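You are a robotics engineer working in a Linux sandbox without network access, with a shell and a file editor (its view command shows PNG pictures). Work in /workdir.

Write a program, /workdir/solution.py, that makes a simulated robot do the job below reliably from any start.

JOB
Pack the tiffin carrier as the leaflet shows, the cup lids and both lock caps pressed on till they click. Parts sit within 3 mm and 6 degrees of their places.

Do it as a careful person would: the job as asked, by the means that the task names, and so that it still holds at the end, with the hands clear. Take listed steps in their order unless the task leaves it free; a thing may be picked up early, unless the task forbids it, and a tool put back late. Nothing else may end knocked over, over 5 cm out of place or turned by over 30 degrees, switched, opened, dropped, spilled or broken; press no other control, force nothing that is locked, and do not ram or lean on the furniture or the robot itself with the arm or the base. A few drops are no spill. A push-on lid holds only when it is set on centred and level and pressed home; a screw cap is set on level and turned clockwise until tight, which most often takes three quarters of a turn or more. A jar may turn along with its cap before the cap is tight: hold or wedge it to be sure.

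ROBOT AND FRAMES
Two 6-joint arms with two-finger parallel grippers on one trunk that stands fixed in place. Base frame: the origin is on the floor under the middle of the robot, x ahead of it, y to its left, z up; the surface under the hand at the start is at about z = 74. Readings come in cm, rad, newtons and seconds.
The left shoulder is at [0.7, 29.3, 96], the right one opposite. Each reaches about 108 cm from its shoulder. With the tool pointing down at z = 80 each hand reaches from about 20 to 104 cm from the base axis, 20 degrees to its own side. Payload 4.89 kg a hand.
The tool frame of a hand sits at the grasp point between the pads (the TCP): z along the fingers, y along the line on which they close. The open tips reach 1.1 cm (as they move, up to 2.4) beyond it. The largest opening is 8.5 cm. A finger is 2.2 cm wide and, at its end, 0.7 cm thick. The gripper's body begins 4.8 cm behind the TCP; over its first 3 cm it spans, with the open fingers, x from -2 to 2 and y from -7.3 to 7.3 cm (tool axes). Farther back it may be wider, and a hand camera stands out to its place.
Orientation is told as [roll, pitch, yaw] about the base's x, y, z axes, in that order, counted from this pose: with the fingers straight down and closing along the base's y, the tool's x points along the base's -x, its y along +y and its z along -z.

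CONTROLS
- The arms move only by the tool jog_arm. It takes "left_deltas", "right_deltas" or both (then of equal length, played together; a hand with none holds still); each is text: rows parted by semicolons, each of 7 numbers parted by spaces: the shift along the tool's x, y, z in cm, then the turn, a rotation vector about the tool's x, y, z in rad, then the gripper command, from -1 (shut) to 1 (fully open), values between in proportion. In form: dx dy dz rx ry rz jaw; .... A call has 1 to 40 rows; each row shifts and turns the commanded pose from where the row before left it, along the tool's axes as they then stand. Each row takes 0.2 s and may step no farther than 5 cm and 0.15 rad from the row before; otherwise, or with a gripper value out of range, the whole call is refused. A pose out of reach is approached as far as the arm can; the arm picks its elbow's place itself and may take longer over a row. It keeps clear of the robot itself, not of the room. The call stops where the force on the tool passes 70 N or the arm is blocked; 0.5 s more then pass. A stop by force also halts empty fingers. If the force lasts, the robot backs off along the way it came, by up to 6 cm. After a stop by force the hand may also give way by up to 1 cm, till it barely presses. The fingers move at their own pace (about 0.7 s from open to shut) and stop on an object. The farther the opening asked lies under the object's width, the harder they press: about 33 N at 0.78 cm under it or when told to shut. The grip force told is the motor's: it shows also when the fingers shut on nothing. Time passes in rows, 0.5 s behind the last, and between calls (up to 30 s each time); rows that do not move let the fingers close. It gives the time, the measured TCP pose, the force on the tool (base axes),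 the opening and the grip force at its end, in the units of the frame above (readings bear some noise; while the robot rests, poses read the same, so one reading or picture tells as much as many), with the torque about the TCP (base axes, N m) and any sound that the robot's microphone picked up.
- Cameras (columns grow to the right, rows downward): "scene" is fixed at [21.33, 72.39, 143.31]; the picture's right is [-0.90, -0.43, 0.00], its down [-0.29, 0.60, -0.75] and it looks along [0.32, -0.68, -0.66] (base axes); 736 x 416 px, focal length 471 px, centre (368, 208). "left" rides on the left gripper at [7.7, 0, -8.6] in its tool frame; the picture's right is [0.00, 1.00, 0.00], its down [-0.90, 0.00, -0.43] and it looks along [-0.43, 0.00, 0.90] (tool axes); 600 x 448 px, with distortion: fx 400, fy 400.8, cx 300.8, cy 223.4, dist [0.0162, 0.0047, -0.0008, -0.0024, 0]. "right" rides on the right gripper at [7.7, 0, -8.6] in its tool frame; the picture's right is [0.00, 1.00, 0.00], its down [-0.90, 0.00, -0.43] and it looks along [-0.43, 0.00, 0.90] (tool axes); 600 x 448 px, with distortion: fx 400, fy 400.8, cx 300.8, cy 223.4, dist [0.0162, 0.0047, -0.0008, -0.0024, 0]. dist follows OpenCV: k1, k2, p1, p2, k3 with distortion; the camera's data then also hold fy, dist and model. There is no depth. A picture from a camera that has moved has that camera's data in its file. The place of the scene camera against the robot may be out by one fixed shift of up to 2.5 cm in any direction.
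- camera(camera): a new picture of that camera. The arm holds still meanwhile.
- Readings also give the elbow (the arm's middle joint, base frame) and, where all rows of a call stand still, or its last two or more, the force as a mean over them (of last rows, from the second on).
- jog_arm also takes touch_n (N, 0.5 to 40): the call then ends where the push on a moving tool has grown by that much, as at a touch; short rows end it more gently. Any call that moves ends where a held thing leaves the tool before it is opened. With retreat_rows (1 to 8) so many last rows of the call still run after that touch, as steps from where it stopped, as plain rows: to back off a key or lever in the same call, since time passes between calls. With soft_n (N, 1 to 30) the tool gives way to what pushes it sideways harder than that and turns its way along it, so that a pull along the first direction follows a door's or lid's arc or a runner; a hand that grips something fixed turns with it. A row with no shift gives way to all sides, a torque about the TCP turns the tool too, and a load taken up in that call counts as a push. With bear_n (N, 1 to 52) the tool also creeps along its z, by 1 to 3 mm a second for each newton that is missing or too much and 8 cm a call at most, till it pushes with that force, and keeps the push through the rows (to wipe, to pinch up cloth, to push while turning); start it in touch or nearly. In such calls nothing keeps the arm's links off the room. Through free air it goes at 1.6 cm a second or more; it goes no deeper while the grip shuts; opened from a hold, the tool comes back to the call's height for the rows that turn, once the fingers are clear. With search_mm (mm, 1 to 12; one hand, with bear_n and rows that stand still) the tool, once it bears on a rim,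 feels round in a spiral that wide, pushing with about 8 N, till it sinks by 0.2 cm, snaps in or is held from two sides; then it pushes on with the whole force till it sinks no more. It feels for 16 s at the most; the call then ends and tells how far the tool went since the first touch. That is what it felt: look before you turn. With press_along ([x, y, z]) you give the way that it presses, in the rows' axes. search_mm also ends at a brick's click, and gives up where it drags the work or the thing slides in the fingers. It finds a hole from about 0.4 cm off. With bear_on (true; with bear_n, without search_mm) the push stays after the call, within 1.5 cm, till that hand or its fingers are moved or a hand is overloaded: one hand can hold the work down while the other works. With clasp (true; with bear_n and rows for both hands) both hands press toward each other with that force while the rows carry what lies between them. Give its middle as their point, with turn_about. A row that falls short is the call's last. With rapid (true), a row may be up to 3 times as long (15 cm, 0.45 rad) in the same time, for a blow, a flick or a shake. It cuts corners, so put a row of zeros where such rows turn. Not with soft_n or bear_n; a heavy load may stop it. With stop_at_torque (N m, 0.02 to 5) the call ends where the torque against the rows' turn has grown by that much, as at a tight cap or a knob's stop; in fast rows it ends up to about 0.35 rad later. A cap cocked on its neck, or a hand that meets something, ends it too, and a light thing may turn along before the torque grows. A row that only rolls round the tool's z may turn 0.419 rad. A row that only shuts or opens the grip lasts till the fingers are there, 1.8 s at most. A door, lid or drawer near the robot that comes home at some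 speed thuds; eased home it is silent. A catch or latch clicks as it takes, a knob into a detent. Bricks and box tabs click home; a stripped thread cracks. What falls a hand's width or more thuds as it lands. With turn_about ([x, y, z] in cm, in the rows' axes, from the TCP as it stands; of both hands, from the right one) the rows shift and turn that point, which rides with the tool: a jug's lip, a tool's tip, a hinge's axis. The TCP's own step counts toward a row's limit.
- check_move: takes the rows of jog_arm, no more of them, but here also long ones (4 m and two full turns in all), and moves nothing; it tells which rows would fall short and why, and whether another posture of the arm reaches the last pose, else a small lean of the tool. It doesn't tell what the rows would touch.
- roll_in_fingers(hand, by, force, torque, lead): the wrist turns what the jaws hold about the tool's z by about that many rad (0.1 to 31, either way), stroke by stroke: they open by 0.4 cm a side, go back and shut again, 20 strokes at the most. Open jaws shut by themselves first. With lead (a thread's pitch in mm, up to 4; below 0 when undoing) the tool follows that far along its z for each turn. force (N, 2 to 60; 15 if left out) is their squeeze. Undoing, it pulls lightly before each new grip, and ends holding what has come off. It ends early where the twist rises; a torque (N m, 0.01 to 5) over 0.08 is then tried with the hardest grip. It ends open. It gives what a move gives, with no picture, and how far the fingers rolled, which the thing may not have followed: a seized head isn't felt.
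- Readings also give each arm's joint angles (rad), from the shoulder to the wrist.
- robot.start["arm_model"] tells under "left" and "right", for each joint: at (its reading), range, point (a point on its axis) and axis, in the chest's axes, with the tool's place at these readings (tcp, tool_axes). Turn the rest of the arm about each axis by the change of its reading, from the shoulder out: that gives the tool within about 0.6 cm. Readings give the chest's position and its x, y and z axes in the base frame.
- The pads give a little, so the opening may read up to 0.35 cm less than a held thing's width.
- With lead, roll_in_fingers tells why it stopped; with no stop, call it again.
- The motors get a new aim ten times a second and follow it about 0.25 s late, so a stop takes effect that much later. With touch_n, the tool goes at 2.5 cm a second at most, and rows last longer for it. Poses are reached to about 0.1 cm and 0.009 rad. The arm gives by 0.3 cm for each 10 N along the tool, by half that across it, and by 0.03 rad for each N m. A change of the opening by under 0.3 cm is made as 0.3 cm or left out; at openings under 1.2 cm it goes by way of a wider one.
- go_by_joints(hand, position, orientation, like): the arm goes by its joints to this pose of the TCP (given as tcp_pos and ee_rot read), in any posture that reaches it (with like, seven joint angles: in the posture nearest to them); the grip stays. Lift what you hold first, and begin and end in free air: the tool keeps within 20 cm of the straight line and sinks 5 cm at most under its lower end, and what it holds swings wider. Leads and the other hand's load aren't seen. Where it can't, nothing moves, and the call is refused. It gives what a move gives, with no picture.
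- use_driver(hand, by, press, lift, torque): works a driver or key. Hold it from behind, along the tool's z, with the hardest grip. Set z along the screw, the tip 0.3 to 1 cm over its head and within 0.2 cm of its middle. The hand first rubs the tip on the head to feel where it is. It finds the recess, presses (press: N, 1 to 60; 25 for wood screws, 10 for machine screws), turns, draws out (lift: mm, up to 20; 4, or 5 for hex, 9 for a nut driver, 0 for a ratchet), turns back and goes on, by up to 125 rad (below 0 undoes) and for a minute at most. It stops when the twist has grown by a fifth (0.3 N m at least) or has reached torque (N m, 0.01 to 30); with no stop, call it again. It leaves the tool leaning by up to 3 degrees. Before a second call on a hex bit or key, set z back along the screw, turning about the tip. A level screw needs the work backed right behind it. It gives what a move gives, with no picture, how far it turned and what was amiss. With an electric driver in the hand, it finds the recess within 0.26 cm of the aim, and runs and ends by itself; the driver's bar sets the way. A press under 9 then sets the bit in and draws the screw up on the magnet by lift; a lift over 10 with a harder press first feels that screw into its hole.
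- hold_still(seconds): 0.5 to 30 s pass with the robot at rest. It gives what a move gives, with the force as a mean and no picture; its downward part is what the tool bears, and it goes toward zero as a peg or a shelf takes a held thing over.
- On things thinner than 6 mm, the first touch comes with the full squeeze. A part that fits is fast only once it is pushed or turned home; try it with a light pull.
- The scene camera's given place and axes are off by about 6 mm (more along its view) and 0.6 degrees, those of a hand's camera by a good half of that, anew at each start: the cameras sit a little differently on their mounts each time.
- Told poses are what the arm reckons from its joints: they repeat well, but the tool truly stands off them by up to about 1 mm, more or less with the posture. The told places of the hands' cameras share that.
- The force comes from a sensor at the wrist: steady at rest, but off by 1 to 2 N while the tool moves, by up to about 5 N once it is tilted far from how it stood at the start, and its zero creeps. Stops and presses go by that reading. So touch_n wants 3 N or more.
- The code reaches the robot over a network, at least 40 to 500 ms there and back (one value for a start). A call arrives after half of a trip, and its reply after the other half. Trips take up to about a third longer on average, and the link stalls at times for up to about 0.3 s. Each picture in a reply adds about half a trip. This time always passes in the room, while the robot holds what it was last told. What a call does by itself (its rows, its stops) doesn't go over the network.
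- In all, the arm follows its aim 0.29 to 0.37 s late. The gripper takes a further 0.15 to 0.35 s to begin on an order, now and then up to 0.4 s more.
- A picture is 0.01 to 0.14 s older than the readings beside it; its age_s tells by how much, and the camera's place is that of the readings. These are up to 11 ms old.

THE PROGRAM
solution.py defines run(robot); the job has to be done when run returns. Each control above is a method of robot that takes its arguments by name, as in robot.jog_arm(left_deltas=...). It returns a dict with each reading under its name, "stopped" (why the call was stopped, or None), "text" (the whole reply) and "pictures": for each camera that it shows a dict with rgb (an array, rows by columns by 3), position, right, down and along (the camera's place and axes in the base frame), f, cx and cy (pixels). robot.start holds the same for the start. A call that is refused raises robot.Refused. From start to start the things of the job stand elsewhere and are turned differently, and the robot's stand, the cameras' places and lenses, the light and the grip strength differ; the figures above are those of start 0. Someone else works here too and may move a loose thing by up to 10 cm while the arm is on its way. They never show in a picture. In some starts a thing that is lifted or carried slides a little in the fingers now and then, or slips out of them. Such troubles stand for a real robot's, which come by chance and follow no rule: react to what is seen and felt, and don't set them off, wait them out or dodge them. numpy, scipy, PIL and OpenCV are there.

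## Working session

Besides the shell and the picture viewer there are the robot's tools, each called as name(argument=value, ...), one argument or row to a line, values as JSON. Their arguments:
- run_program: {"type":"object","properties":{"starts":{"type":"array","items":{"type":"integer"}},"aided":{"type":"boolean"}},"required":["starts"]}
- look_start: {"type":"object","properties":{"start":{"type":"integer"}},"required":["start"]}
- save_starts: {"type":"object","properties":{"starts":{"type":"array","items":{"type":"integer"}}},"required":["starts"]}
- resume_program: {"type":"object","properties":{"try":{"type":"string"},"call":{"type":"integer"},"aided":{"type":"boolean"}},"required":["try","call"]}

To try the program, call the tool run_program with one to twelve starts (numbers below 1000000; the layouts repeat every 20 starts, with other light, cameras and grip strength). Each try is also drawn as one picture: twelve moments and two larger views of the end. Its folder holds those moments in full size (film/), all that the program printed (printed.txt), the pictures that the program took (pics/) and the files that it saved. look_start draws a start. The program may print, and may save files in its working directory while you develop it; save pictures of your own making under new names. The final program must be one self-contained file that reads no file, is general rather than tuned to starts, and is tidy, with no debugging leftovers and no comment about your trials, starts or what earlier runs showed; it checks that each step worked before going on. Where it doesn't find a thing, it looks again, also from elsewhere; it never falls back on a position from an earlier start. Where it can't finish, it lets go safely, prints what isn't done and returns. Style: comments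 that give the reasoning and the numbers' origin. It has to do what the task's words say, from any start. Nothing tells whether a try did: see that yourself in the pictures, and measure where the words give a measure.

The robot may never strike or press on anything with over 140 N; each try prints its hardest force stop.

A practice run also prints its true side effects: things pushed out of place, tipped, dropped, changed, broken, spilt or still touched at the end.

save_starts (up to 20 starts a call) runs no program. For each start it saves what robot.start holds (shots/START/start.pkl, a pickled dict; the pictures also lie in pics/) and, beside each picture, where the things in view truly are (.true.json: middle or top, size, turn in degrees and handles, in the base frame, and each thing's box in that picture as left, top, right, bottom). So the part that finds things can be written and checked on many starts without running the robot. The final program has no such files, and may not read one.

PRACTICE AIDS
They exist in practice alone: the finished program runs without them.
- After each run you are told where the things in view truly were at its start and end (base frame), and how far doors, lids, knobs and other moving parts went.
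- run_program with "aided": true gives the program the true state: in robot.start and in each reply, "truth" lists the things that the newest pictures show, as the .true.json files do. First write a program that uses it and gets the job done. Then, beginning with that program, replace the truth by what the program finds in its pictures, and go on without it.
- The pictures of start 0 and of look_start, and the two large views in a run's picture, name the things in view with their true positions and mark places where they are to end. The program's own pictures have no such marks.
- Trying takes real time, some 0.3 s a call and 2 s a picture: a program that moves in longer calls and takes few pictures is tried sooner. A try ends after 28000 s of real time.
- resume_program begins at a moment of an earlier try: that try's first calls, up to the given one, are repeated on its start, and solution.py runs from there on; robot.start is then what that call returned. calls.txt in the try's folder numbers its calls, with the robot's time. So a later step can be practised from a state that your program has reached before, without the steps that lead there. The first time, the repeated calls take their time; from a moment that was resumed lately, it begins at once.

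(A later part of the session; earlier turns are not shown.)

```bash
cd /workdir && cat src/00_head* src/10_geometry* src/20_parts*
```

```text
"""Packs the tiffin carrier in the order of its leaflet.

The hand cameras map the table and are calibrated on a tier. Every part is measured again by
laying a model of its edges over two close pictures, carried by whichever arm and grasp have the
most room, set down by touch and checked in its seat. Lids and caps are pressed till they click.
A step that fails is tried again after a new look.

Lengths are in cm and poses are 4 x 4 matrices in the base frame, unless a comment says otherwise.
"""

import collections
import functools
import itertools
import math

import cv2
import numpy as np
from scipy.spatial.transform import Rotation

inverse = np.linalg.inv
length = np.linalg.norm


class Setback(Exception):
    """A step did not work. It may be tried again after a new look."""


class Slipped(Setback):
    """The part is no longer in the fingers."""


# ---------------------------------------------------------------------------- geometry

def pose(rotation=np.eye(3), position=(0, 0, 0)):
    result = np.eye(4)
    result[:3, :3], result[:3, 3] = rotation, position
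    return result


def shift(x=0.0, y=0.0, z=0.0):
    return pose(position=(x, y, z))


def turn(axis, degrees):
    return twist(np.r_[0, 0, 0, math.radians(degrees) * np.eye(3)["xyz".index(axis)]])


def twist(step):
    """The pose for a shift (first three numbers) and a rotation vector (last three, rad)."""
    return pose(cv2.Rodrigues(np.array(step[3:6], float))[0], step[:3])


def untwist(frame):
    return np.r_[frame[:3, 3], Rotation.from_matrix(frame[:3, :3]).as_rotvec()]


def moved(frame, points):
    return np.asarray(points, float) @ frame[:3, :3].T + frame[:3, 3]


def unit(vectors):
    return vectors / np.maximum(length(vectors, axis=-1, keepdims=True), 1e-9)


def angle_between(a, b):
    return math.degrees(math.atan2(length(np.cross(a, b)), np.dot(a, b)))


def tilt_of(frame):
    return angle_between(frame[:3, 2], (0, 0, 1))


def yaw_of(frame):
    return math.degrees(math.atan2(frame[1, 0], frame[0, 0]))


def upright(position, yaw=0.0):
    return shift(*position) @ turn("z", yaw)


def gap_between(a, b):
    """How far two poses lie apart, seen from above."""
    return length(a[:2, 3] - b[:2, 3])


def circle(radius, z=0.0, middle=(0, 0), count=None):
    """Points on a level circle, by default some 5 mm apart."""
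    count = count or max(6, round(4 * math.pi * radius))
    angles = (np.arange(count) + 0.5) * 2 * math.pi / count
    return np.c_[middle[0] + radius * np.cos(angles), middle[1] + radius * np.sin(angles),
                 np.full(count, z)]


def box_corners(box):
    """The corners of a box that is given as (x0, x1, y0, y1, z0, z1)."""
    return np.array(list(itertools.product(box[0:2], box[2:4], box[4:6])), float)


DOWN = turn("y", 180)  # the tool with its fingers down, closing along the base's y

# ---------------------------------------------------------------------------- the parts
# Sizes are measured from close pictures of the parts. A part's frame stands at its foot as it
# rests on the board, with x along its eyes, sleeves or length.

TABLE, BOARD = 74.0, 75.0
ROD_X, ROD_TOP = 8.0, 18.9
TOO_HARD = 16  # a plan's cost; one with 2 mm of room at both ends and the arm stretched stays under it
LIGHT, WARM, YELLOW, GREEN, RED = range(5)  # the channels of a Shot


def edge(points, channel):
    """Samples of an edge. Seen from the camera, the channel is higher to the left of their order."""
    return np.c_[points, unit(np.gradient(points, axis=0)), np.full(len(points), channel)]


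def straight(start, end, count=None):
    count = count or 2 + round(2 * length(np.subtract(end, start)))
    return np.linspace(start, end, count)


def lathe(profile, middle=(0, 0), count=None):
    """Points on a turned shape that is given as (radius, z) pairs."""
    return np.vstack([circle(radius, z, middle, count) for radius, z in profile])


def wall(radius, top, middle=(0, 0)):
    return lathe([(radius, z) for z in np.arange(top, 0, -0.8)], middle)


def outline(body, eye, channel, count=48):
    """The edge that a convex body shows to an eye."""
    rays = body - eye
    along = unit(rays.mean(0))
    right = unit(np.cross(along, np.eye(3)[np.argmin(abs(along))]))
    flat = np.c_[rays @ right, rays @ np.cross(right, along)] / (rays @ along)[:, None]
    hull = cv2.convexHull(flat.astype(np.float32), returnPoints=False).ravel()
    hull = np.r_[hull, hull[0]]
    run = np.r_[0, np.cumsum(length(np.diff(flat[hull], axis=0), axis=1))]
    steps = (np.arange(count) + 0.5) * run[-1] / count
    return edge(np.stack([np.interp(steps, run, body[hull, axis]) for axis in range(3)], 1), channel)


def tip_reach(opening):
    """How far the fingertips lie beyond the TCP: 2.4 when shut, less as their 5.7 cm links swing out."""
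    return 2.4 - 5.7 + math.sqrt(5.7 ** 2 - max(opening / 2 - 0.6, 0) ** 2)


def pinch(point, opening, lean=0.0):
    """The tool pose with the middle of the fingertips at a point, leaning about the closing line."""
    return shift(*point) @ turn("y", lean) @ DOWN @ shift(z=-tip_reach(opening))


def edge_pinch(point, opening, lean):
    """As pinch, but where the 2.2 cm wide fingertips lean, it is their lower edge that lies at the point."""
    return pinch(point, opening, lean) @ shift(x=1.1 * np.sign(lean))


Grasp = collections.namedtuple("Grasp", "cost tool width")  # the tool's pose is in the part's frame


class Kind:
    """What the program knows about one sort of part."""

    name = None
    count = 1           # how many there are
    colour = None       # limits of log(red / green) and log(green / blue) of a telling patch
    patch = None        # that patch's area and height
    height = None
    body = None         # points that span its outline
    shell = None        # points that a hand has to keep clear of
    spin = 15           # it looks and fits the same after a turn by so many degrees
    distance = 19       # from where a close look is taken
    width = None        # between the pads
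    squeeze = 9.0       # how much less is asked to hold it; from 0.78 on that is the full force
    play = 0.7          # room for each finger on the way down to it
    drop = 0.0          # it is let go this far over its place; with 0 it is set down by touch
    leans = (0, 12, -12, 24, -24)
    soft = False        # it dents, so the fingers feel their way to it
    threaded = False    # it goes over or between the rods
    eye = None          # where a rod enters it
    least_shown = 0.25  # the share of its edges that a picture has to show
    # The ways in which it can lie, the usual one first. After a fall it is righted from each to the one before.
    rests = (np.eye(4),)
    # How it can move between the flat pads: along them, across them and down, and about these ways.
    slack = (0.02, 0.05, 1, 1, 10, 1)

    @property
    def middle(self):
        return np.array([0, 0, self.height / 2])

    @property
    def mark(self):
        """What its patch is centred on, however it lies."""
        return self.middle

    @property
    def radius(self):
        return length(self.shell[:, :2], axis=1).max()

    def edges(self, eye):
        return outline(self.body, eye, WARM)

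    def spins(self):
        return [turn("z", angle) for angle in range(0, 360, self.spin)]

    def rest_of(self, place):
        """The number of the way of lying that is nearest to a pose, and its yaw."""
        options = [(way, place @ spin @ inverse(rest)) for way, rest in enumerate(self.rests) for spin in self.spins()]
        way, level = max(options, key=lambda option: round(option[1][2, 2], 6))
        return way, yaw_of(level)

    def centred(self, way, middle, yaw):
        return upright(middle, yaw) @ self.rests[way] @ shift(*-self.middle)

    def resting(self, way, spot=(0, 0, 0), yaw=0):
        """Its pose as it lies on a spot in one of its ways."""
        place = self.centred(way, (0, 0, 0), yaw)
        return shift(*spot) @ shift(z=-moved(place, self.body if way else [(0, 0, 0)])[:, 2].min()) @ place

    def levelled(self, place):
        """The nearest pose in which the part rests flat."""
        way, yaw = self.rest_of(place)
        return self.centred(way, moved(place, self.middle), yaw)

    def grasp(self, lean):
        raise NotImplementedError

    def grasps(self):
        """The ways to hold it. An upright tool is the plainest; a lean gains reach or room."""
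        return [Grasp(abs(lean) / 12, self.grasp(lean), self.width) for lean in self.leans]


class Frame(Kind):
    name = "frame"
    colour, patch = (-0.15, 0.1, -0.22, 0.09), (163, 1.3)
    height, spin, distance = 1.4, 180, 32
    body = lathe([(7.2, 0.5), (7.2, 1.4)])
    shell = np.vstack([lathe([(r, 1.4) for r in (2, 4, 6, 7.2)])]
                      + [lathe([(0.3, z) for z in np.arange(ROD_TOP, 0, -0.8)], (x, 0), 4) for x in (-ROD_X, ROD_X)])

    def edges(self, eye):
        rim = circle(7.2, 1.4, count=64)
        found = [edge(rim, LIGHT)[abs(rim[:, 1]) > 1.2]]
        for sign in (-1, 1):  # the lugs that carry the rods
            corners = sign * np.array([[7.4, -1, 0], [8.75, -1, 0], [8.75, 1, 0], [7.4, 1, 0]]) + (0, 0, 1.26)
            found += [edge(straight(a, b, 7)[1:-1], LIGHT) for a, b in zip(corners, corners[1:])]
        return np.vstack(found)


def ring_ends(z):
    """The free outer edges of the two steel rings that go over the rods."""
    rings = np.vstack([edge(circle(0.88, z, (x, 0), 24), LIGHT) for x in (-ROD_X, ROD_X)])
    return rings[abs(rings[:, 0]) > 7.6]


class Tier(Kind):
    """White inside with a navy rim. It is pinched by its wall, as it is too wide for the jaws."""

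    colour, patch = (-0.15, 0.12, -0.2, 0.12), (139, 5.1)
    height, spin, distance = 5.2, 180, 29
    width, play, threaded, eye = 0.44, 1.1, True, (ROD_X, 0, 4.2)
    slack = (0.15, 0.1, 1, 2, 10, 3)  # the pads align its wall, so sliding along them only turns it
    body = lathe([(6.3, 0), (6.9, 1.5), (6.9, 5.2)])
    rim = edge(circle(6.663, 5.1, count=72), LIGHT)
    eyes = ring_ends(4.62)
    shell = np.vstack([wall(6.9, 5.2), circle(6.66, 5.2), eyes[:, :3], lathe([(1, 0.5), (3, 0.5), (5, 0.5)])])

    def __init__(self, name, paint, fittings):
        self.name = name
        self.paint = paint  # the outer wall's log(red / green) and log(green / blue)
        self.fittings = np.vstack(fittings)
        self.shell = np.vstack([self.shell, self.fittings[:, :3]])

    def edges(self, eye):
        inner = self.fittings[:, :3]  # these show only through the mouth
        at_rim = inner + (eye - inner) * ((5.2 - inner[:, 2]) / (eye[2] - inner[:, 2]))[:, None]
        return np.vstack([self.rim, self.eyes, self.fittings[length(at_rim[:, :2], axis=1) < 6.4]])

    def grasps(self):
        # Square to the eyes, the hand keeps farthest from the rods. The tips go 2.7 cm down the wall.
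        return [Grasp(abs(swing) / 20 + abs(lean) / 12, turn("z", swing) @ shift(y=6.78) @ turn("z", flip)
                      @ pinch((0, 0, 2.5), self.width, lean), self.width)
                for swing in (0, 15, -15, 30, -30, 45, -45) for flip in (0, 180) for lean in self.leans]


def ring_seats(middles, outer, inner):
    return [edge(circle(radius, 1.2, middle, 24)[::way], LIGHT)
            for middle in middles for radius, way in ((outer, 1), (inner, -1))]


class Cup(Kind):
    name, count = "dhal cup", 2
    colour, patch = (0.05, 0.37, 0.5, 2.5), (17, 2.8)
    height, width, squeeze = 3.0, 5.0, 0.4
    body = lathe([(2.25, 0), (2.53, 3.0)])
    shell = np.vstack([wall(2.5, 3.0), circle(1.2, 3.0)])

    def edges(self, eye):
        # The wall mirrors what is around it, so only the rim tells.
        return np.vstack([edge(circle(2.35, 3.0, count=48), WARM), edge(circle(2.53, 3.0, count=24), LIGHT)])

    def grasp(self, lean):
        return pinch((0, 0, 1.5), self.width, lean)


class Lid(Kind):
    name, count = "cup lid", 2
    colour, patch = (0.22, 0.75, 0.45, 2.0), (29, 1.1)
    height, width, squeeze = 1.6, 5.8, 0.5
    rests = (np.eye(4), turn("y", 90), turn("y", 180))
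    body = lathe([(2.92, 0.15), (2.92, 1.47), (2.7, 1.66)], count=72)
    shell = np.vstack([wall(2.9, 1.6), lathe([(0.6, 1.6), (1.8, 1.6)])])
    mouth = edge(circle(2.55, 0.25, count=48)[::-1], WARM)

    def edges(self, eye):
        # From below, the inner wall shows in a deeper orange than the rim.
        inner_wall = (eye[2] < 0) & (self.mouth[:, :2] @ eye[:2] < 2.55 ** 2)
        return np.vstack([outline(self.body, eye, WARM), self.mouth[inner_wall]])

    def grasp(self, lean):
        return pinch((0, 0, 0.35 + 0.8 * abs(math.sin(math.radians(lean)))), self.width, lean)

    def grasps(self):
        # The hand gives it a quarter turn by leaning 45 degrees first one way and then the other.
        plain = super().grasps() + [Grasp(4, edge_pinch((0, 0, 0.25), self.width, lean), self.width) for lean in (45, -45)]
        return plain + [grasp._replace(tool=inverse(self.resting(2)) @ grasp.tool) for grasp in plain]


def rounded_box(half, radius):
    ball = unit(np.array(list(itertools.product((0, 0.5, 1), repeat=3))[1:])) * radius
    signs = np.array(list(itertools.product((-1, 1), repeat=3)))
    return (signs[:, None] * (np.subtract(half, radius) + ball)).reshape(-1, 3) + (0, 0, half[2])


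class Roti(Kind):
    name, count = "roti parcel", 2
    colour, patch = (-1.0, -0.15, 0.33, 2.0), (9, 3.0)  # the leaf band
    height, spin, distance = 3.2, 180, 22
    width, squeeze = 3.95, 0.35
    rests = (np.eye(4), turn("x", 40), turn("x", 90))  # let go at 40 degrees, it rolls flat by itself
    # The gap between the two parcels takes only the thin end of a finger, hence the shallow
    # grip and the release just above the floor.
    drop = 0.35
    body = rounded_box((4.22, 2.04, 1.68), 0.6)
    shell = np.vstack([straight((-4.0, y, z), (4.0, y, z)) for y, z in
                       ((-2, 1), (-2, 2), (-1.9, 3), (-1, 3.2), (0, 3.2), (1, 3.2), (1.9, 3), (2, 2), (2, 1))])
    band = np.vstack([edge(straight((1.1 * s, -1.3 * s, 3.2), (1.1 * s, 1.3 * s, 3.2), 8), GREEN) for s in (-1, 1)])

    def edges(self, eye):
        return np.vstack([outline(self.body, eye, YELLOW, 64), self.band])

    def grasps(self):
        flat = [Grasp(abs(lean) / 12 + abs(x), pinch((x, 0, 2.25), self.width, lean), self.width)
                for x in (0, 2, -2) for lean in self.leans]
        return flat + [Grasp(3 + abs(lean) / 12, inverse(self.resting(2, yaw=yaw)) @ pinch((0, 0, 2.7), 3.2, lean), 3.2)
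                       for yaw in (0, 180) for lean in self.leans]


class Vadai(Kind):
    name, count = "vadai", 4
    colour, patch = (0.3, 0.8, 0.36, 1.6), (14, 1.1)
    height, distance = 2.2, 17
    width, soft = 4.15, True
    drop = 0.35  # keeps the fingers off the seat's ring and the load off the vadai
    slack = (0.02, 0.05, 1, 0, 0, 0)  # its outline hardly tells a tilt, and it settles flat by itself
    body = lathe([(1.15 + 0.93 * math.cos(a), 1.15 + 1.1 * math.sin(a)) for a in np.linspace(-1.5, 1.5, 15)], count=40)
    shell = lathe([(2.1, 1.1), (1.8, 1.9), (1.1, 2.2)])

    def grasps(self):
        # It is widest 1.15 cm up. The shallower grip is for taking it out of a ring again.
        return [Grasp(abs(lean) / 12 + cost, pinch((0, 0, z), self.width, lean), self.width)
                for z, cost in ((0.65, 0), (1.0, 5)) for lean in self.leans]


class Cover(Kind):
    name = "cover"
    colour, patch = (-1.0, -0.13, -0.05, 0.45), (145, 0.9)
    height, distance, width = 3.3, 29, 2.39
    play, threaded = 1.1, True
    body = lathe([(6.94, 0.7), (6.94, 1.0)], count=72)
    shell = np.vstack([lathe([(r, 0.95) for r in (2.5, 4, 5.5, 6.9)]), wall(1.2, 3.3)])

    def edges(self, eye):
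        return outline(self.body, eye, GREEN, 72)

    def grasp(self, lean):
        return pinch((0, 0, 1.4 + 0.8 * abs(math.sin(math.radians(lean)))), self.width, lean)


class Handle(Kind):
    name = "handle"
    colour, patch = (0.1, 0.45, 0.25, 0.65), (13, 6.8)  # the wooden bar
    height, spin, distance, width = 7.7, 180, 27, 1.77
    play, threaded, eye = 1.1, True, (ROD_X, 0, 0)
    slack = (0.1, 0.1, 1, 10, 10, 1.5)  # the round bar can also roll
    rests, mark = (np.eye(4), turn("x", 90)), (0, 0, 6.83)
    sleeves = ring_ends(2.2)
    legs = [lathe([(0.3, 2.8), (0.3, 6.0)], (x, 0), 12) for x in (-5.8, 5.8)]
    bar = moved(shift(z=6.83) @ turn("y", 90), lathe([(0.88, -3.6), (0.88, 3.6)], count=32))
    body = np.vstack([bar] + [wall(0.88, 2.2, (x, 0)) for x in (-ROD_X, ROD_X)])
    shell = np.vstack([body[len(bar):]] + [straight((-3.6, y, z), (3.6, y, z)) for y, z in
                                           ((-0.88, 6.83), (0, 7.7), (0.88, 6.83))]
                      + [straight((s * 5.8, y, 2.2), (s * 5.8, y, 6.3)) for s in (-1, 1) for y in (-0.3, 0.3)]
                      + [straight((-5.3, 0, 7.1), (5.3, 0, 7.1))])

    def edges(self, eye):
        if abs(eye[1]) < 1.2 * eye[2]:
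            return np.vstack([outline(self.bar, eye, YELLOW, 40), self.sleeves])
        legs = np.vstack([outline(leg, eye, LIGHT, 16) for leg in self.legs])  # it is seen from its side
        return np.vstack([outline(self.bar, eye, YELLOW, 40), legs[abs(legs[:, 5]) > 0.9]])

    def grasps(self):
        # The frame may stand so near that the hand has to roll round the bar, away from a rod.
        by_bar = [Grasp(abs(lean) / 12 + abs(roll) / 12 + abs(x), shift(x, 0, 6.83) @ turn("x", roll)
                        @ pinch((0, 0, 0), self.width, lean) @ shift(z=1.3), self.width)
                  for x in (0, 2, -2) for roll in (0, 15, -15, 30, -30) for lean in self.leans]
        # Lying, it is taken by a leg and stood up. That is too loose a hold for threading, hence the cost.
        return by_bar + [Grasp(TOO_HARD, shift(x, 0.12, 3.9) @ turn("z", 90) @ pinch((0, 0, 0), 0.6, 45) @ turn("z", flip), 0.6)
                         for x in (-5.8, 5.8) for flip in (0, 180)]


class Cap(Kind):
    """It rests on its side, with the bore at -x and the closed, coned end at +x."""

    name, count = "lock cap", 2
    colour, patch = (-0.05, 0.5, 0.42, 3.0), (3.6, 0.85)
    height, distance, width, squeeze = 1.7, 15, 1.69, 0.47
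    rests = (np.eye(4), turn("y", -90))
    play, threaded, eye = 0.9, True, (-1.05, 0, 0.85)
    drop = 0.25  # well on the rod by then, it slides the rest, and the fingers keep off the handle
    lying = shift(x=-1.05, z=0.85) @ turn("y", 90)  # from its own axes: z from the bore to the top
    body = moved(lying, lathe([(0.825, 0), (0.825, 1.77), (0.45, 2.08)], count=32))
    shell = moved(lying, lathe([(0.85, 0), (0.85, 0.9), (0.85, 1.75), (0.48, 2.1)]))

    def edges(self, eye):
        return outline(self.body, eye, WARM, 40)

    def spins(self):
        return [self.lying @ spin @ inverse(self.lying) for spin in super().spins()]

    def grasps(self):
        # Leaning 45 degrees toward the closed end, the tool leans as much the other way once the
        # cap stands upright. One corner of the 2.2 cm wide fingertips keeps 1.7 mm off the board,
        # the other may stand out past the bore unless the cap stands on it. Unflipped, the camera
        # looks down on the lying cap and from the side at the rod.
        found = []
        for lean, flip in itertools.product((45, 33, 57, 22, 0, 70, 90), (0, 180)):
            cos, sin = math.cos(math.radians(lean)), math.sin(math.radians(lean))
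            tips = (1.1 * cos - 1.5, 0, 0.17 + 1.1 * sin) if lean < 60 else (1.1 * cos - 0.8, 0, 0.85 - cos)
            found.append(Grasp(abs(lean - 45) / 12 + flip / 90, pinch(tips, self.width, lean) @ turn("z", flip), self.width))
        # By its ends, or with half the pads, it can be taken away from a neighbour or the board's edge.
        for yaw, width, offsets in ((0, self.width, (0.6, -0.6, 1.2, -1.4)), (90, 2.1, (0, 0.5, -0.5, 0.9, -0.9))):
            found += [Grasp(4 + 3 * x * x, turn("z", yaw) @ pinch((x, 0, 0.4), width) @ turn("z", flip), width)
                      for x in offsets for flip in (0, 180)]
        return found


class Board(Kind):
    name, size = "board", (34, 88)
    colour, height = (0.18, 0.42, -0.02, 0.19), 1.0
    body = box_corners((-17, 17, -44, 44, 0, 1))
    shell = np.vstack([straight(a, b) for a, b in zip(body[[1, 3, 7, 5]], body[[3, 7, 5, 1]])])

    def edges(self, eye):
        return outline(self.body, eye, RED, 120)


class Pins(Kind):
    """The two pins in the board on which the handle stands at first."""

    name = "pins"
    shell = np.vstack([wall(0.35, 1.3, (x, 0)) for x in (-ROD_X, ROD_X)])


class Leaflet(Kind):
    """An A3 sheet that leans back by 30 degrees. Its frame lies 2.5 cm behind its foot."""

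    name, size = "leaflet", (5, 42)
    colour = (-0.12, 0.08, -0.12, 0.1)
    shell = np.vstack([straight((s / 2 - 3, -22, s * 0.87), (s / 2 - 3, 22, s * 0.87), 23) for s in range(1, 33, 2)])


CUP_SEATS = [(0, -3.29), (0, 3.29)]
VADAI_SEATS = list(itertools.product((-2.61, 2.61), repeat=2))
GREEN_TIER = Tier("green tier", (-0.17, 0.31), ring_seats(CUP_SEATS, 2.666, 2.36))
CREAM_TIER = Tier("cream tier", (0.16, 0.33),
                  [edge(straight((5.5 * s, 0.135 * s, 2.2), (-5.5 * s, 0.135 * s, 2.2)), LIGHT) for s in (-1, 1)])
PINK_TIER = Tier("pink tier", (0.45, 0.0), ring_seats(VADAI_SEATS, 2.51, 2.215))
TIERS = (GREEN_TIER, CREAM_TIER, PINK_TIER)
FRAME, CUP, LID, ROTI, VADAI = Frame(), Cup(), Lid(), Roti(), Vadai()
COVER, HANDLE, CAP = Cover(), Handle(), Cap()
KINDS = (FRAME, *TIERS, CUP, LID, ROTI, VADAI, COVER, HANDLE, CAP)


def finger_boxes(opening):
    """The finger on the +y side, from its tip to its linkage, as boxes in the tool frame."""
    inner, tip = opening / 2, tip_reach(opening)
    return np.array([(-half, half, inner, inner + thick, tip - far, tip - near) for half, thick, near, far in
                     ((1.1, 0.65, 0, 0.65), (1.1, 1.3, 0.65, 3.9), (0.8, 1.8, 2.6, 3.4), (0.8, 2.3, 3.4, 4.2),
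                      (0.8, 3.2, 4.2, 5.6), (1.95, 1.3, 3.9, 7.0), (1.0, 4.3, 5.6, 7.5))])
```

```bash
cd /workdir && cat src/30_vision* src/40_arm*
```

```text
# ---------------------------------------------------------------------------- seeing

class Shot:
    """A hand camera's picture, with what is needed to lay a model over it."""

    def __init__(self, picture, arm):
        self.arm, self.tool, self.told = arm, arm.aim, told_camera(picture)
        self.focal = np.array([picture["f"], picture.get("fy", picture["f"])])
        self.centre = np.array([picture["cx"], picture["cy"]])
        self.lens = np.array(picture.get("dist", np.zeros(5)), float)
        rgb = cv2.GaussianBlur(picture["rgb"].astype(np.float32), (0, 0), 0.7)
        self.size = np.array(rgb.shape[1::-1])
        # Ratios of colours hold through shade and exposure; the added 4 tames the grain in the dark.
        red, green, blue = cv2.split(np.log(rgb + 4))
        self.colours = np.dstack([red - green, green - blue, rgb.mean(2)])
        # Each channel is scaled so that a step of 1 within two pixels stands clear of the grain.
        self.channels = [rgb.mean(2) / 7, ((red + green) / 2 - blue) / 0.07, (green - blue) / 0.035,
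                         (green - red) / 0.07, (red - 2 * green + blue) / 0.04]
        fingers = finger_boxes(arm.reading("gripper_width"))
        self.fingers = np.vstack([fingers, fingers[:, [0, 1, 3, 2, 4, 5]] * (1, 1, -1, -1, 1, 1)])
        self.load = None  # the outline of a held part, once `hide` has marked it

    @property
    def camera(self):
        return self.told @ self.arm.correction

    @property
    def eye(self):
        return self.camera[:3, 3]

    def project(self, points):
        local = moved(inverse(self.camera), points)
        x, y = (local[:, :2] / np.maximum(local[:, 2:], 0.1)).clip(-3, 3).T
        k1, k2, p1, p2 = self.lens[:4]
        r2 = x * x + y * y
        gain = 1 + k1 * r2 + k2 * r2 * r2
        return self.centre + self.focal * np.c_[x * gain + 2 * p1 * x * y + p2 * (r2 + 2 * x * x),
                                                y * gain + 2 * p2 * x * y + p1 * (r2 + 2 * y * y)]

    def point_at(self, pixel, z):
        """Where a pixel's ray meets a level plane. The lens bends it too little to matter here."""
        ray = self.camera[:3, :3] @ np.r_[(pixel - self.centre) / self.focal, 1]
        return self.eye + ray * (z - self.eye[2]) / min(ray[2], -0.05)

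    def shows(self, points):
        """Which points lie in the picture and behind neither the fingers nor the load."""
        pixels = self.project(points)
        shown = ((pixels > 3) & (pixels < self.size - 4)).all(1)
        if self.load is not None:
            shown &= sample(self.load, pixels[:, None])[:, 0] == 0
        low = shown & (pixels[:, 1] > self.centre[1])  # the fingers are in the picture's lower half
        if low.any():
            to_tool = inverse(self.tool)
            eye = moved(to_tool, self.eye)
            rays = (moved(to_tool, points[low]) - eye + 1e-9).T[:, None]
            sides = [(self.fingers[:, k::2] + grow - eye).T[..., None] / rays for k, grow in ((0, -0.05), (1, 0.05))]
            enter, leave = np.minimum(*sides).max(0), np.maximum(*sides).min(0)
            shown[low] = ~((enter < leave) & (enter > 0) & (enter < 0.97)).any(0)
        return shown

    def hide(self, points):
        self.load = np.zeros(self.size[::-1], np.uint8)
        hull = cv2.convexHull(self.project(points).astype(np.int32))
        cv2.fillConvexPoly(self.load, hull, 255)
        cv2.polylines(self.load, [hull], True, 255, 12)

    def mask(self, colour):
        limits = np.array([[colour[0], colour[2], 25], [colour[1], colour[3], 256]])
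        return cv2.inRange(self.colours, *limits)


def sample(image, pixels):
    """The image's values at (..., 2) pixel positions."""
    grid = pixels.astype(np.float32).reshape(len(pixels), -1, 2)
    values = cv2.remap(image, grid, None, cv2.INTER_LINEAR, borderMode=cv2.BORDER_REPLICATE)
    return values.reshape(pixels.shape[:-1] + image.shape[2:])


class Match:
    """A model's edges laid over a picture, each with the way to the nearest such edge in it."""

    def __init__(self, shot, kind, place, reach):
        edges = kind.edges(moved(inverse(place), shot.eye))
        points = moved(place, edges[:, :3])
        shown = shot.shows(points)
        self.shot, self.enough_shown = shot, shown.mean() > kind.least_shown
        edges, self.points = edges[shown], points[shown]
        self.offset, self.found = np.zeros(len(edges)), np.zeros(len(edges), bool)
        self.pull = np.zeros((len(edges), 3))  # how a point's motion moves its edge, in px per cm
        if len(edges):
            self.search(edges, place, reach)

    def search(self, edges, place, reach):
        shot = self.shot
        pixels = shot.project(self.points)
        along = unit(shot.project(self.points + 0.01 * edges[:, 3:6] @ place[:3, :3].T) - pixels)
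        outward = along[:, ::-1] * (-1, 1)
        steps = np.arange(-reach - 2, reach + 3)
        lines = (pixels[:, None, None] + outward[:, None, None] * steps[:, None, None]
                 + along[:, None, None] * np.array([-1, 0, 1])[:, None])
        profile = np.zeros((len(edges), len(steps)))
        for channel in set(edges[:, 6].astype(int)):
            rows = edges[:, 6] == channel
            profile[rows] = sample(shot.channels[channel], lines[rows]).mean(2)
        fall = profile[:, :-2] - profile[:, 2:]
        before, here, after, steps = fall[:, :-2], fall[:, 1:-1], fall[:, 2:], steps[2:-2]
        merit = np.where((here >= before) & (here > after) & (here > 1),
                         np.sqrt(abs(here)) * np.exp(-(steps / reach) ** 2), 0)
        best = np.arange(len(edges)), merit.argmax(1)
        bend = np.minimum(before[best] - 2 * here[best] + after[best], -1e-6)
        self.offset = steps[best[1]] + np.clip((before[best] - after[best]) / bend / 2, -0.5, 0.5)
        self.found = merit[best] > 0
        local = moved(inverse(shot.camera), self.points)
        slope = np.c_[outward, -(outward * local[:, :2]).sum(1) / local[:, 2]]
        self.pull = shot.focal[0] / local[:, 2:] * slope @ shot.camera[:3, :3].T

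    def levers(self, axes):
        """How the edges move with a twist of the part in these axes."""
        return np.c_[self.pull @ axes[:3, :3], np.cross(self.points - axes[:3, 3], self.pull) @ axes[:3, :3]]


def agreement(matches, within=1.5):
    """The share of the shown edges that the pictures bear out; 0 where too little is shown."""
    if not any(match.enough_shown for match in matches):
        return 0.0
    return np.concatenate([m.found * np.exp(-(m.offset / within) ** 2 / 2) for m in matches]).mean()


def robust_step(matches, levers, reach, spread, so_far):
    """The least-squares step that closes the offsets, held by a prior and deaf to stray edges."""
    offsets = np.concatenate([match.offset for match in matches])
    found = np.concatenate([match.found for match in matches])
    stiffness = np.diag(1 / np.square(spread))
    step = np.zeros(len(spread))
    for scale in (reach, reach / 2, reach / 4, reach / 4):
        weights = found / (1 + ((offsets - levers @ step) / max(scale, 0.7)) ** 2) / max(scale, 1.5) ** 2
        step = np.linalg.solve((levers.T * weights) @ levers + stiffness,
                               (levers.T * weights) @ offsets - stiffness @ so_far)
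    return step


def spread(x, y, z, roll, pitch, yaw):
    """How far a guess may be off, in cm and degrees."""
    return np.r_[x, y, z, np.radians([roll, pitch, yaw])] + 1e-4


LEVEL = spread(3, 3, 0.15, 0, 0, 20)
FREE = spread(3, 3, 2, 25, 25, 20)


def fit(kind, guess, shots, doubt, reaches=(12, 8, 5, 3, 2), axes=None):
    """Moves a guessed pose until the part's edges lie on those in the pictures. Gives pose and agreement."""
    axes = shift(*moved(guess, kind.middle)) if axes is None else axes
    change, place = np.zeros(6), guess
    for reach in reaches:
        matches = [Match(shot, kind, place, reach) for shot in shots]
        change += robust_step(matches, np.vstack([m.levers(axes) for m in matches]), reach, doubt, change)
        place = axes @ twist(change) @ inverse(axes) @ guess
    return place, agreement([Match(shot, kind, place, 3) for shot in shots])


def best_fit(kind, guesses, shots, doubt, keep=3, reaches=(12, 8, 5, 3, 2), axes=None):
    """Fits from the most promising of several guesses and gives the best outcome."""
    if len(guesses) > keep:
        guesses = sorted(guesses, key=lambda guess: -agreement(
            [Match(shot, kind, guess, reaches[0]) for shot in shots], reaches[0] / 3))[:keep]
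    return max((fit(kind, guess, shots, doubt, reaches, axes) for guess in guesses), key=lambda result: result[1])


def fit_any_yaw(kind, guess, shot, doubt):
    """As fit, for a part that may be turned any way about the vertical."""
    if kind.spin < 180 and abs(guess[2, 0 if kind is CAP else 2]) > 0.7:  # it is round
        return fit(kind, guess, [shot], doubt, (8, 5, 3))
    for step, reaches in ((15, (8, 5, 3)), (6, (4, 3, 2))):
        axis = shift(*moved(guess, kind.mark))
        guesses = [axis @ turn("z", angle) @ inverse(axis) @ guess
                   for angle in range(0, 180 if tilt_of(guess) < 45 else 360, step)]
        guess, score = best_fit(kind, guesses, [shot], doubt, 2, reaches)
    return guess, score


def tipped(kind, place, by=24):
    """The pose tipped to four sides, as a part lies across the board's edge."""
    middle = shift(*moved(place, kind.middle))
    return [middle @ turn("z", way) @ turn("x", by) @ turn("z", -way) @ inverse(middle) @ place
            for way in yaw_of(place) + np.arange(0, 360, 90)]


def patches(shot, kind, z):
    """The middles of the patches in a picture that have the kind's colour and, at this height, about its size."""
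    area = kind.patch[0]
    scale = shot.focal[0] / length(shot.point_at(shot.centre, z) - shot.eye)
    # Closing bridges a string, a rod or a hole; opening parts neighbours that touch in the picture.
    mask = shot.mask(kind.colour)
    for operation, size in ((cv2.MORPH_CLOSE, 0.7), (cv2.MORPH_OPEN, 0.3 * math.sqrt(area))):
        brush = cv2.getStructuringElement(cv2.MORPH_ELLIPSE, (round(size * scale / 2) * 2 + 1,) * 2)
        mask = cv2.morphologyEx(mask, operation, brush)
    _, _, stats, middles = cv2.connectedComponentsWithStats(mask)
    for pixels, middle in zip(stats[1:, cv2.CC_STAT_AREA], middles[1:]):
        point, right, below = (shot.point_at(middle + step, z) for step in ((0, 0), (1, 0), (0, 1)))
        if 0.45 < pixels * length(np.cross(right - point, below - point)) / area < 2.4:
            yield point


def painted_as(place, shots):
    """Which tier stands there, by the colour of its outer wall."""
    points = moved(place, circle(6.8, 3.0))
    outward = unit(points - moved(place, (0, 0, 3.0)))
    colours = np.vstack([sample(shot.colours, shot.project(points))[
        shot.shows(points) & ((outward * unit(shot.eye - points)).sum(1) > 0.25)] for shot in shots])
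    if len(colours) < 8:
        return None
    return min(TIERS, key=lambda tier: length(np.median(colours[:, :2], axis=0) - tier.paint))


def shows_hollow(place, shot):
    """Whether a flat lid shows a bright rim round a dark wall, as it does when it lies upside down."""
    face = moved(place, LID.middle) + 0.65 * np.sign(place[2, 2]) * place[:3, 2]
    rim, inside = (np.median(sample(shot.colours, shot.project(face + circle(radius) @ place[:3, :3].T))[:, 2])
                   for radius in (2.74, 2.45))
    return inside < 0.88 * rim


def detect(kind, shots, is_taken, floor, way):
    """The scores and poses of the parts that pictures from high up show lying in this way on this floor."""
    found, tried = [], []
    level = kind.resting(way, (0, 0, floor))
    mark = moved(level, kind.mark if way else (0, 0, kind.patch[1]))
    for point in (point for shot in shots for point in patches(shot, kind, mark[2])):
        guess = shift(*(point - mark)) @ level
        if (is_taken(kind, guess) or any(gap_between(guess, other) < 0.7 for other in tried)
                or any(gap_between(guess, place) < 1.6 for _, place in found)):
            continue
        tried.append(guess)
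        near = [shot for shot in shots if shot.shows(moved(guess, kind.body[::4])).mean() > 0.7]
        near = sorted(near, key=lambda shot: length(shot.eye - point))[:3]
        if not near or (kind in TIERS and painted_as(guess, shots) is not kind):
            continue
        place, _ = fit_any_yaw(kind, guess, near[0], spread(3, 3, 0.3, 2, 2, 20))
        place, score = fit(kind, place, near, spread(1, 1, 1, 10, 10, 10), (5, 3, 2))
        if score < 0.6:
            place, score = best_fit(kind, [place] + tipped(kind, place), near, spread(1, 1, 1, 10, 10, 10), 5, (8, 5, 3, 2))
        if score > 0.5 and all(gap_between(place, other) > 1.6 for _, other in found):
            found.append((score, place))
    return found


def find_rectangle(kind, shots, z, may_lie_at):
    """Where on a level plane a rectangle of the kind's colour stands out most from its surround."""
    shape, corner = (90, 170), np.array([30, -80])  # 1 cm cells over all that the arms reach
    points = np.c_[np.indices(shape).reshape(2, -1).T + corner, np.full(np.prod(shape), z)]
    votes, looks = np.zeros(shape), np.full(shape, 1e-3)
    for shot in shots:
        shown = shot.shows(points).reshape(shape)
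        votes += shown * sample(shot.mask(kind.colour), shot.project(points).reshape(*shape, 2)) / 255
        looks += shown
    maps = np.dstack([votes / looks, may_lie_at(points).reshape(shape)])
    inner = (kind.size[1] | 1, kind.size[0] | 1)
    outer = (inner[0] + 6, inner[1] + 6)
    results = []
    for yaw in range(-30, 31):
        turning = cv2.getRotationMatrix2D((shape[1] / 2, shape[0] / 2), yaw, 1)
        share, allowed = cv2.split(
            cv2.warpAffine(maps, turning, shape[::-1], flags=cv2.INTER_LINEAR | cv2.WARP_INVERSE_MAP))
        inside, around = (cv2.boxFilter(share, -1, size, normalize=False) for size in (inner, outer))
        contrast = inside / np.prod(inner) - (around - inside) / (np.prod(outer) - np.prod(inner))
        _, top, _, spot = cv2.minMaxLoc(contrast * allowed)
        results.append((top, upright((*(corner + (turning @ (*spot, 1))[::-1]), TABLE), yaw)))
    return max(results, key=lambda result: result[0])

# ---------------------------------------------------------------------------- the arms

FULL_OPENING = 8.53


def posture(side, tools):
    """Solves the arm for many tool poses. The lengths are those of robot.start["arm_model"].

    Gives the span that upper arm and forearm have to bridge (they add up to 81.7), the last
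    joint's angle and the arm's bearing (both rad), and points along wrist and forearm.
    """
    sign = 1 if side == "left" else -1
    shoulder = np.array([6.0, 42.0 * sign, 96.0])
    tool_x, tool_z = tools[:, :3, 0], tools[:, :3, 2]
    wrist = tools[:, :3, 3] - 24.2 * tool_z
    east, north = (wrist - shoulder)[:, :2].T
    bearing = np.arctan2(north, east) + sign * np.arcsin(np.minimum(13.4 / np.hypot(east, north), 1))
    out = np.c_[np.cos(bearing), np.sin(bearing), 0 * bearing]
    across = np.cross((0, 0, 1), out)
    link = unit(np.cross(tool_z, across))
    bend = wrist - 10 * link
    forearm_end = bend + 13.4 * sign * across
    span = length(forearm_end - shoulder, axis=1)
    rise = np.arcsin((forearm_end - shoulder)[:, 2] / span) + np.arccos(
        np.clip((42.5 ** 2 + span ** 2 - 39.2 ** 2) / (2 * 42.5 * span), -1, 1))
    elbow = shoulder + 42.5 * (out * np.cos(rise)[:, None] + np.outer(np.sin(rise), (0, 0, 1)))
    roll = np.arctan2((np.cross(tool_x, link) * tool_z).sum(1), -(tool_x * link).sum(1))
    links = [wrist + 5 * tool_z, wrist, wrist - 2 * tool_z, bend - 2 * link, bend + 3 * link,
             (bend + forearm_end) / 2] + [forearm_end + f * (elbow - forearm_end) for f in np.arange(0, 0.7, 0.15)]
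    return span, roll, bearing, np.stack(links, 1)


def reachable(side, tools, longest=80.7):
    """True for poses with the elbow neither stretched nor folded and the wrist off its stop at 3.05 rad."""
    span, roll, _, _ = posture(side, tools)
    return (span < longest) & (span > 25) & (abs(roll) < 2.95)


def glide(side, start, end, step, ease=False):
    """Tool poses from start (left out) to end, at most `step` cm and 1.8 * step degrees apart.

    The turn is split into a spin about the vertical and a lean, so a level load stays level, and
    the spin goes round the way that keeps the wrist off its stop.
    """
    change = end[:3, :3] @ start[:3, :3].T
    quaternion = Rotation.from_matrix(change).as_quat()
    spin = 2 * math.atan2(quaternion[2], quaternion[3])
    lean = Rotation.from_matrix(turn("z", -math.degrees(spin))[:3, :3] @ change).as_rotvec()
    _, roll, bearing, _ = posture(side, np.array([start, end]))
    spin += 2 * math.pi * round((np.diff(bearing - roll)[0] - spin) / (2 * math.pi))
    travel = end[:3, 3] - start[:3, 3]
    count = max(1, math.ceil(max(length(travel), math.degrees(math.hypot(spin, length(lean))) / 1.8) / step))
    weights = np.r_[0.25, 0.6, np.ones(count - 1), 0.6, 0.25] if ease and count > 1 else np.ones(count)
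    share = np.cumsum(weights)[:, None] / weights.sum()
    tools = np.tile(np.eye(4), (len(share), 1, 1))
    tools[:, :3, :3] = (Rotation.from_rotvec(share * (0, 0, spin))
                        * Rotation.from_rotvec(share * lean)).as_matrix() @ start[:3, :3]
    tools[:, :3, 3] = start[:3, 3] + share * travel
    return tools


def told_camera(picture):
    left, _, right = np.linalg.svd(np.c_[picture["right"], picture["down"], picture["along"]])
    return pose(left @ right, picture["position"])


class Arm:
    """One arm with its gripper and camera.

    The tool's pose is taken from the camera's told pose whenever there is a picture, so that
    what the camera measures and where the tool is sent share one frame.
    """

    def __init__(self, robot, side):
        self.robot, self.side = robot, side
        self.reply = robot.start
        self.offset = np.zeros(3)       # tool by the camera minus tool by the readings
        self.aim = self.felt_pose()
        self.mount = inverse(self.aim) @ told_camera(robot.start["pictures"][side])
        self.correction = np.eye(4)     # the true camera in the told camera's frame
        self.opening = FULL_OPENING     # as last asked
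        self.load = None                # the part in the fingers
        self.hold = None                # its pose in the tool frame
        self.width = None               # its width between the pads
        self.clicked = False            # set whenever a snap is heard

    def reading(self, name):
        return self.reply[f"{self.side}_{name}"]

    def felt_pose(self):
        attitude = Rotation.from_euler("xyz", self.reading("ee_rot")).as_matrix() @ DOWN[:3, :3]
        return pose(attitude, np.add(self.reading("tcp_pos"), self.offset))

    def follow(self, tools, **options):
        """Sends the tool through these poses, a row each. Gives the reason of a stop, or None."""
        for first in range(0, len(tools), 40):
            rows = []
            for tool in tools[first:first + 40]:
                row = np.r_[untwist(inverse(self.aim) @ tool), 2 * self.opening / FULL_OPENING - 1]
                rows.append(" ".join(f"{value:.5f}" for value in row))
                self.aim = tool
            try:
                self.reply = self.robot.jog_arm(**{f"{self.side}_deltas": "; ".join(rows)}, **options)
            except self.robot.Refused as refusal:
                self.shoot()  # tells where the tool has stayed
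                raise Setback(f"a move was refused: {refusal}") from refusal
            self.clicked |= any(sound in str(self.reply.get("heard")) for sound in ("snap", "click"))
            stopped = self.reply["stopped"]
            if stopped:
                self.aim = self.felt_pose()
                if "left the tool" not in stopped:
                    return stopped
                if self.load:
                    raise Slipped(f"the {self.load.kind.name} slipped out of the fingers")
                return self.follow(self.path_to(tools[-1], 1.0), **options)  # only a pressed part was left
        # After a press, or a pose that was out of reach, the next rows count from where the tool really is.
        if "bear_n" not in options and length(self.felt_pose()[:3, 3] - self.aim[:3, 3]) > 0.6:
            self.aim = self.felt_pose()
        return None

    def path_to(self, tool, step):
        return list(glide(self.side, self.aim, tool, step))

    def feel_to(self, tool, force=4.0):
        """Moves till the tool is there or something pushes back. Gives the way that is left.

        Rows of 1.2 mm at the end keep the overshoot of a stop, which takes 0.3 s, under 2 mm or 6 N.
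        """
        way = tool[:3, 3] - self.aim[:3, 3]
        near = shift(*(-unit(way) * min(1.4, length(way)))) @ tool
        tools = self.path_to(near, 0.5) + list(glide(self.side, near, tool, 0.12))
        stopped = self.follow(tools + [tool], touch_n=force)
        return np.dot(tool[:3, 3] - self.aim[:3, 3], unit(way)) if stopped else 0.0

    def bear(self, tools, force, way):
        """Pushes along a way with this force while the tool goes through these poses."""
        self.follow(tools, bear_n=force, press_along=list(np.dot(way, self.aim[:3, :3])))

    def ease_off(self, by):
        """Takes a push back, by as much as the arm has given, and learns where the tool has got to."""
        self.follow([shift(z=by) @ self.aim] * 3)
        self.aim = self.felt_pose()

    def move(self, *waypoints, step=4.0):
        """A move through free air. Two rows of rest at its end let the arm settle."""
        corners = [self.aim, *waypoints]
        tools = [tool for start, end in zip(corners, waypoints)
                 for tool in glide(self.side, start, end, step, ease=True)]
        stopped = self.follow(tools + [corners[-1]] * 2)
        if stopped:
            raise Setback(f"the {self.side} arm was stopped: {stopped}")

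    def grip(self, opening):
        """Asks for an opening. Two more rows cover the 0.4 s by which the gripper may start late."""
        self.opening = min(opening, FULL_OPENING)
        self.follow([self.aim] * 3)

    def holds(self, kind):
        """Whether the fingers press on something of the right width. Empty, they read 0.2 N at most."""
        forces = [self.reading("gripper_force")]
        for _ in range(3 * kind.soft):  # single readings scatter by 0.35 N
            self.reply = self.robot.hold_still(seconds=0.5)
            forces.append(self.reading("gripper_force"))
        return (np.mean(forces) > (0.45 if kind.soft else 6)
                and abs(self.reading("gripper_width") - self.width) < min(0.55, 0.7 * self.width))

    def close_on(self, kind, width):
        """Takes hold of a part. False where the fingers don't find it.

        Asked for over a millimetre less than they meet, the jaws drive with 20 N, which would dent
        soft food. So that is approached by 0.6 mm at a time and held with about 1 N. The jaws make
        no change under 3 mm, hence each try starts from a wider opening.
        """
        self.width = width
        for opening in np.arange(width + 0.12, width - 0.5, -0.06) if kind.soft else [max(0, width - kind.squeeze)]:
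            if kind.soft:
                self.grip(opening + 0.4)
            self.grip(opening)
            if self.holds(kind):
                return True
        return False

    def shoot(self):
        picture = self.robot.camera(camera=self.side)["pictures"][self.side]
        self.aim = told_camera(picture) @ inverse(self.mount)
        self.offset = self.aim[:3, 3] - self.reading("tcp_pos")
        return Shot(picture, self)

    def viewpoint(self, target, distance, yaw, pitch):
        """The tool pose that shows the target just above the picture's middle, clear of the fingers."""
        attitude = turn("z", yaw) @ turn("y", pitch) @ DOWN
        seen_at = moved(attitude @ self.mount, distance * unit(np.array([0, -0.08, 1])))
        return shift(*(np.asarray(target) - seen_at)) @ attitude
```

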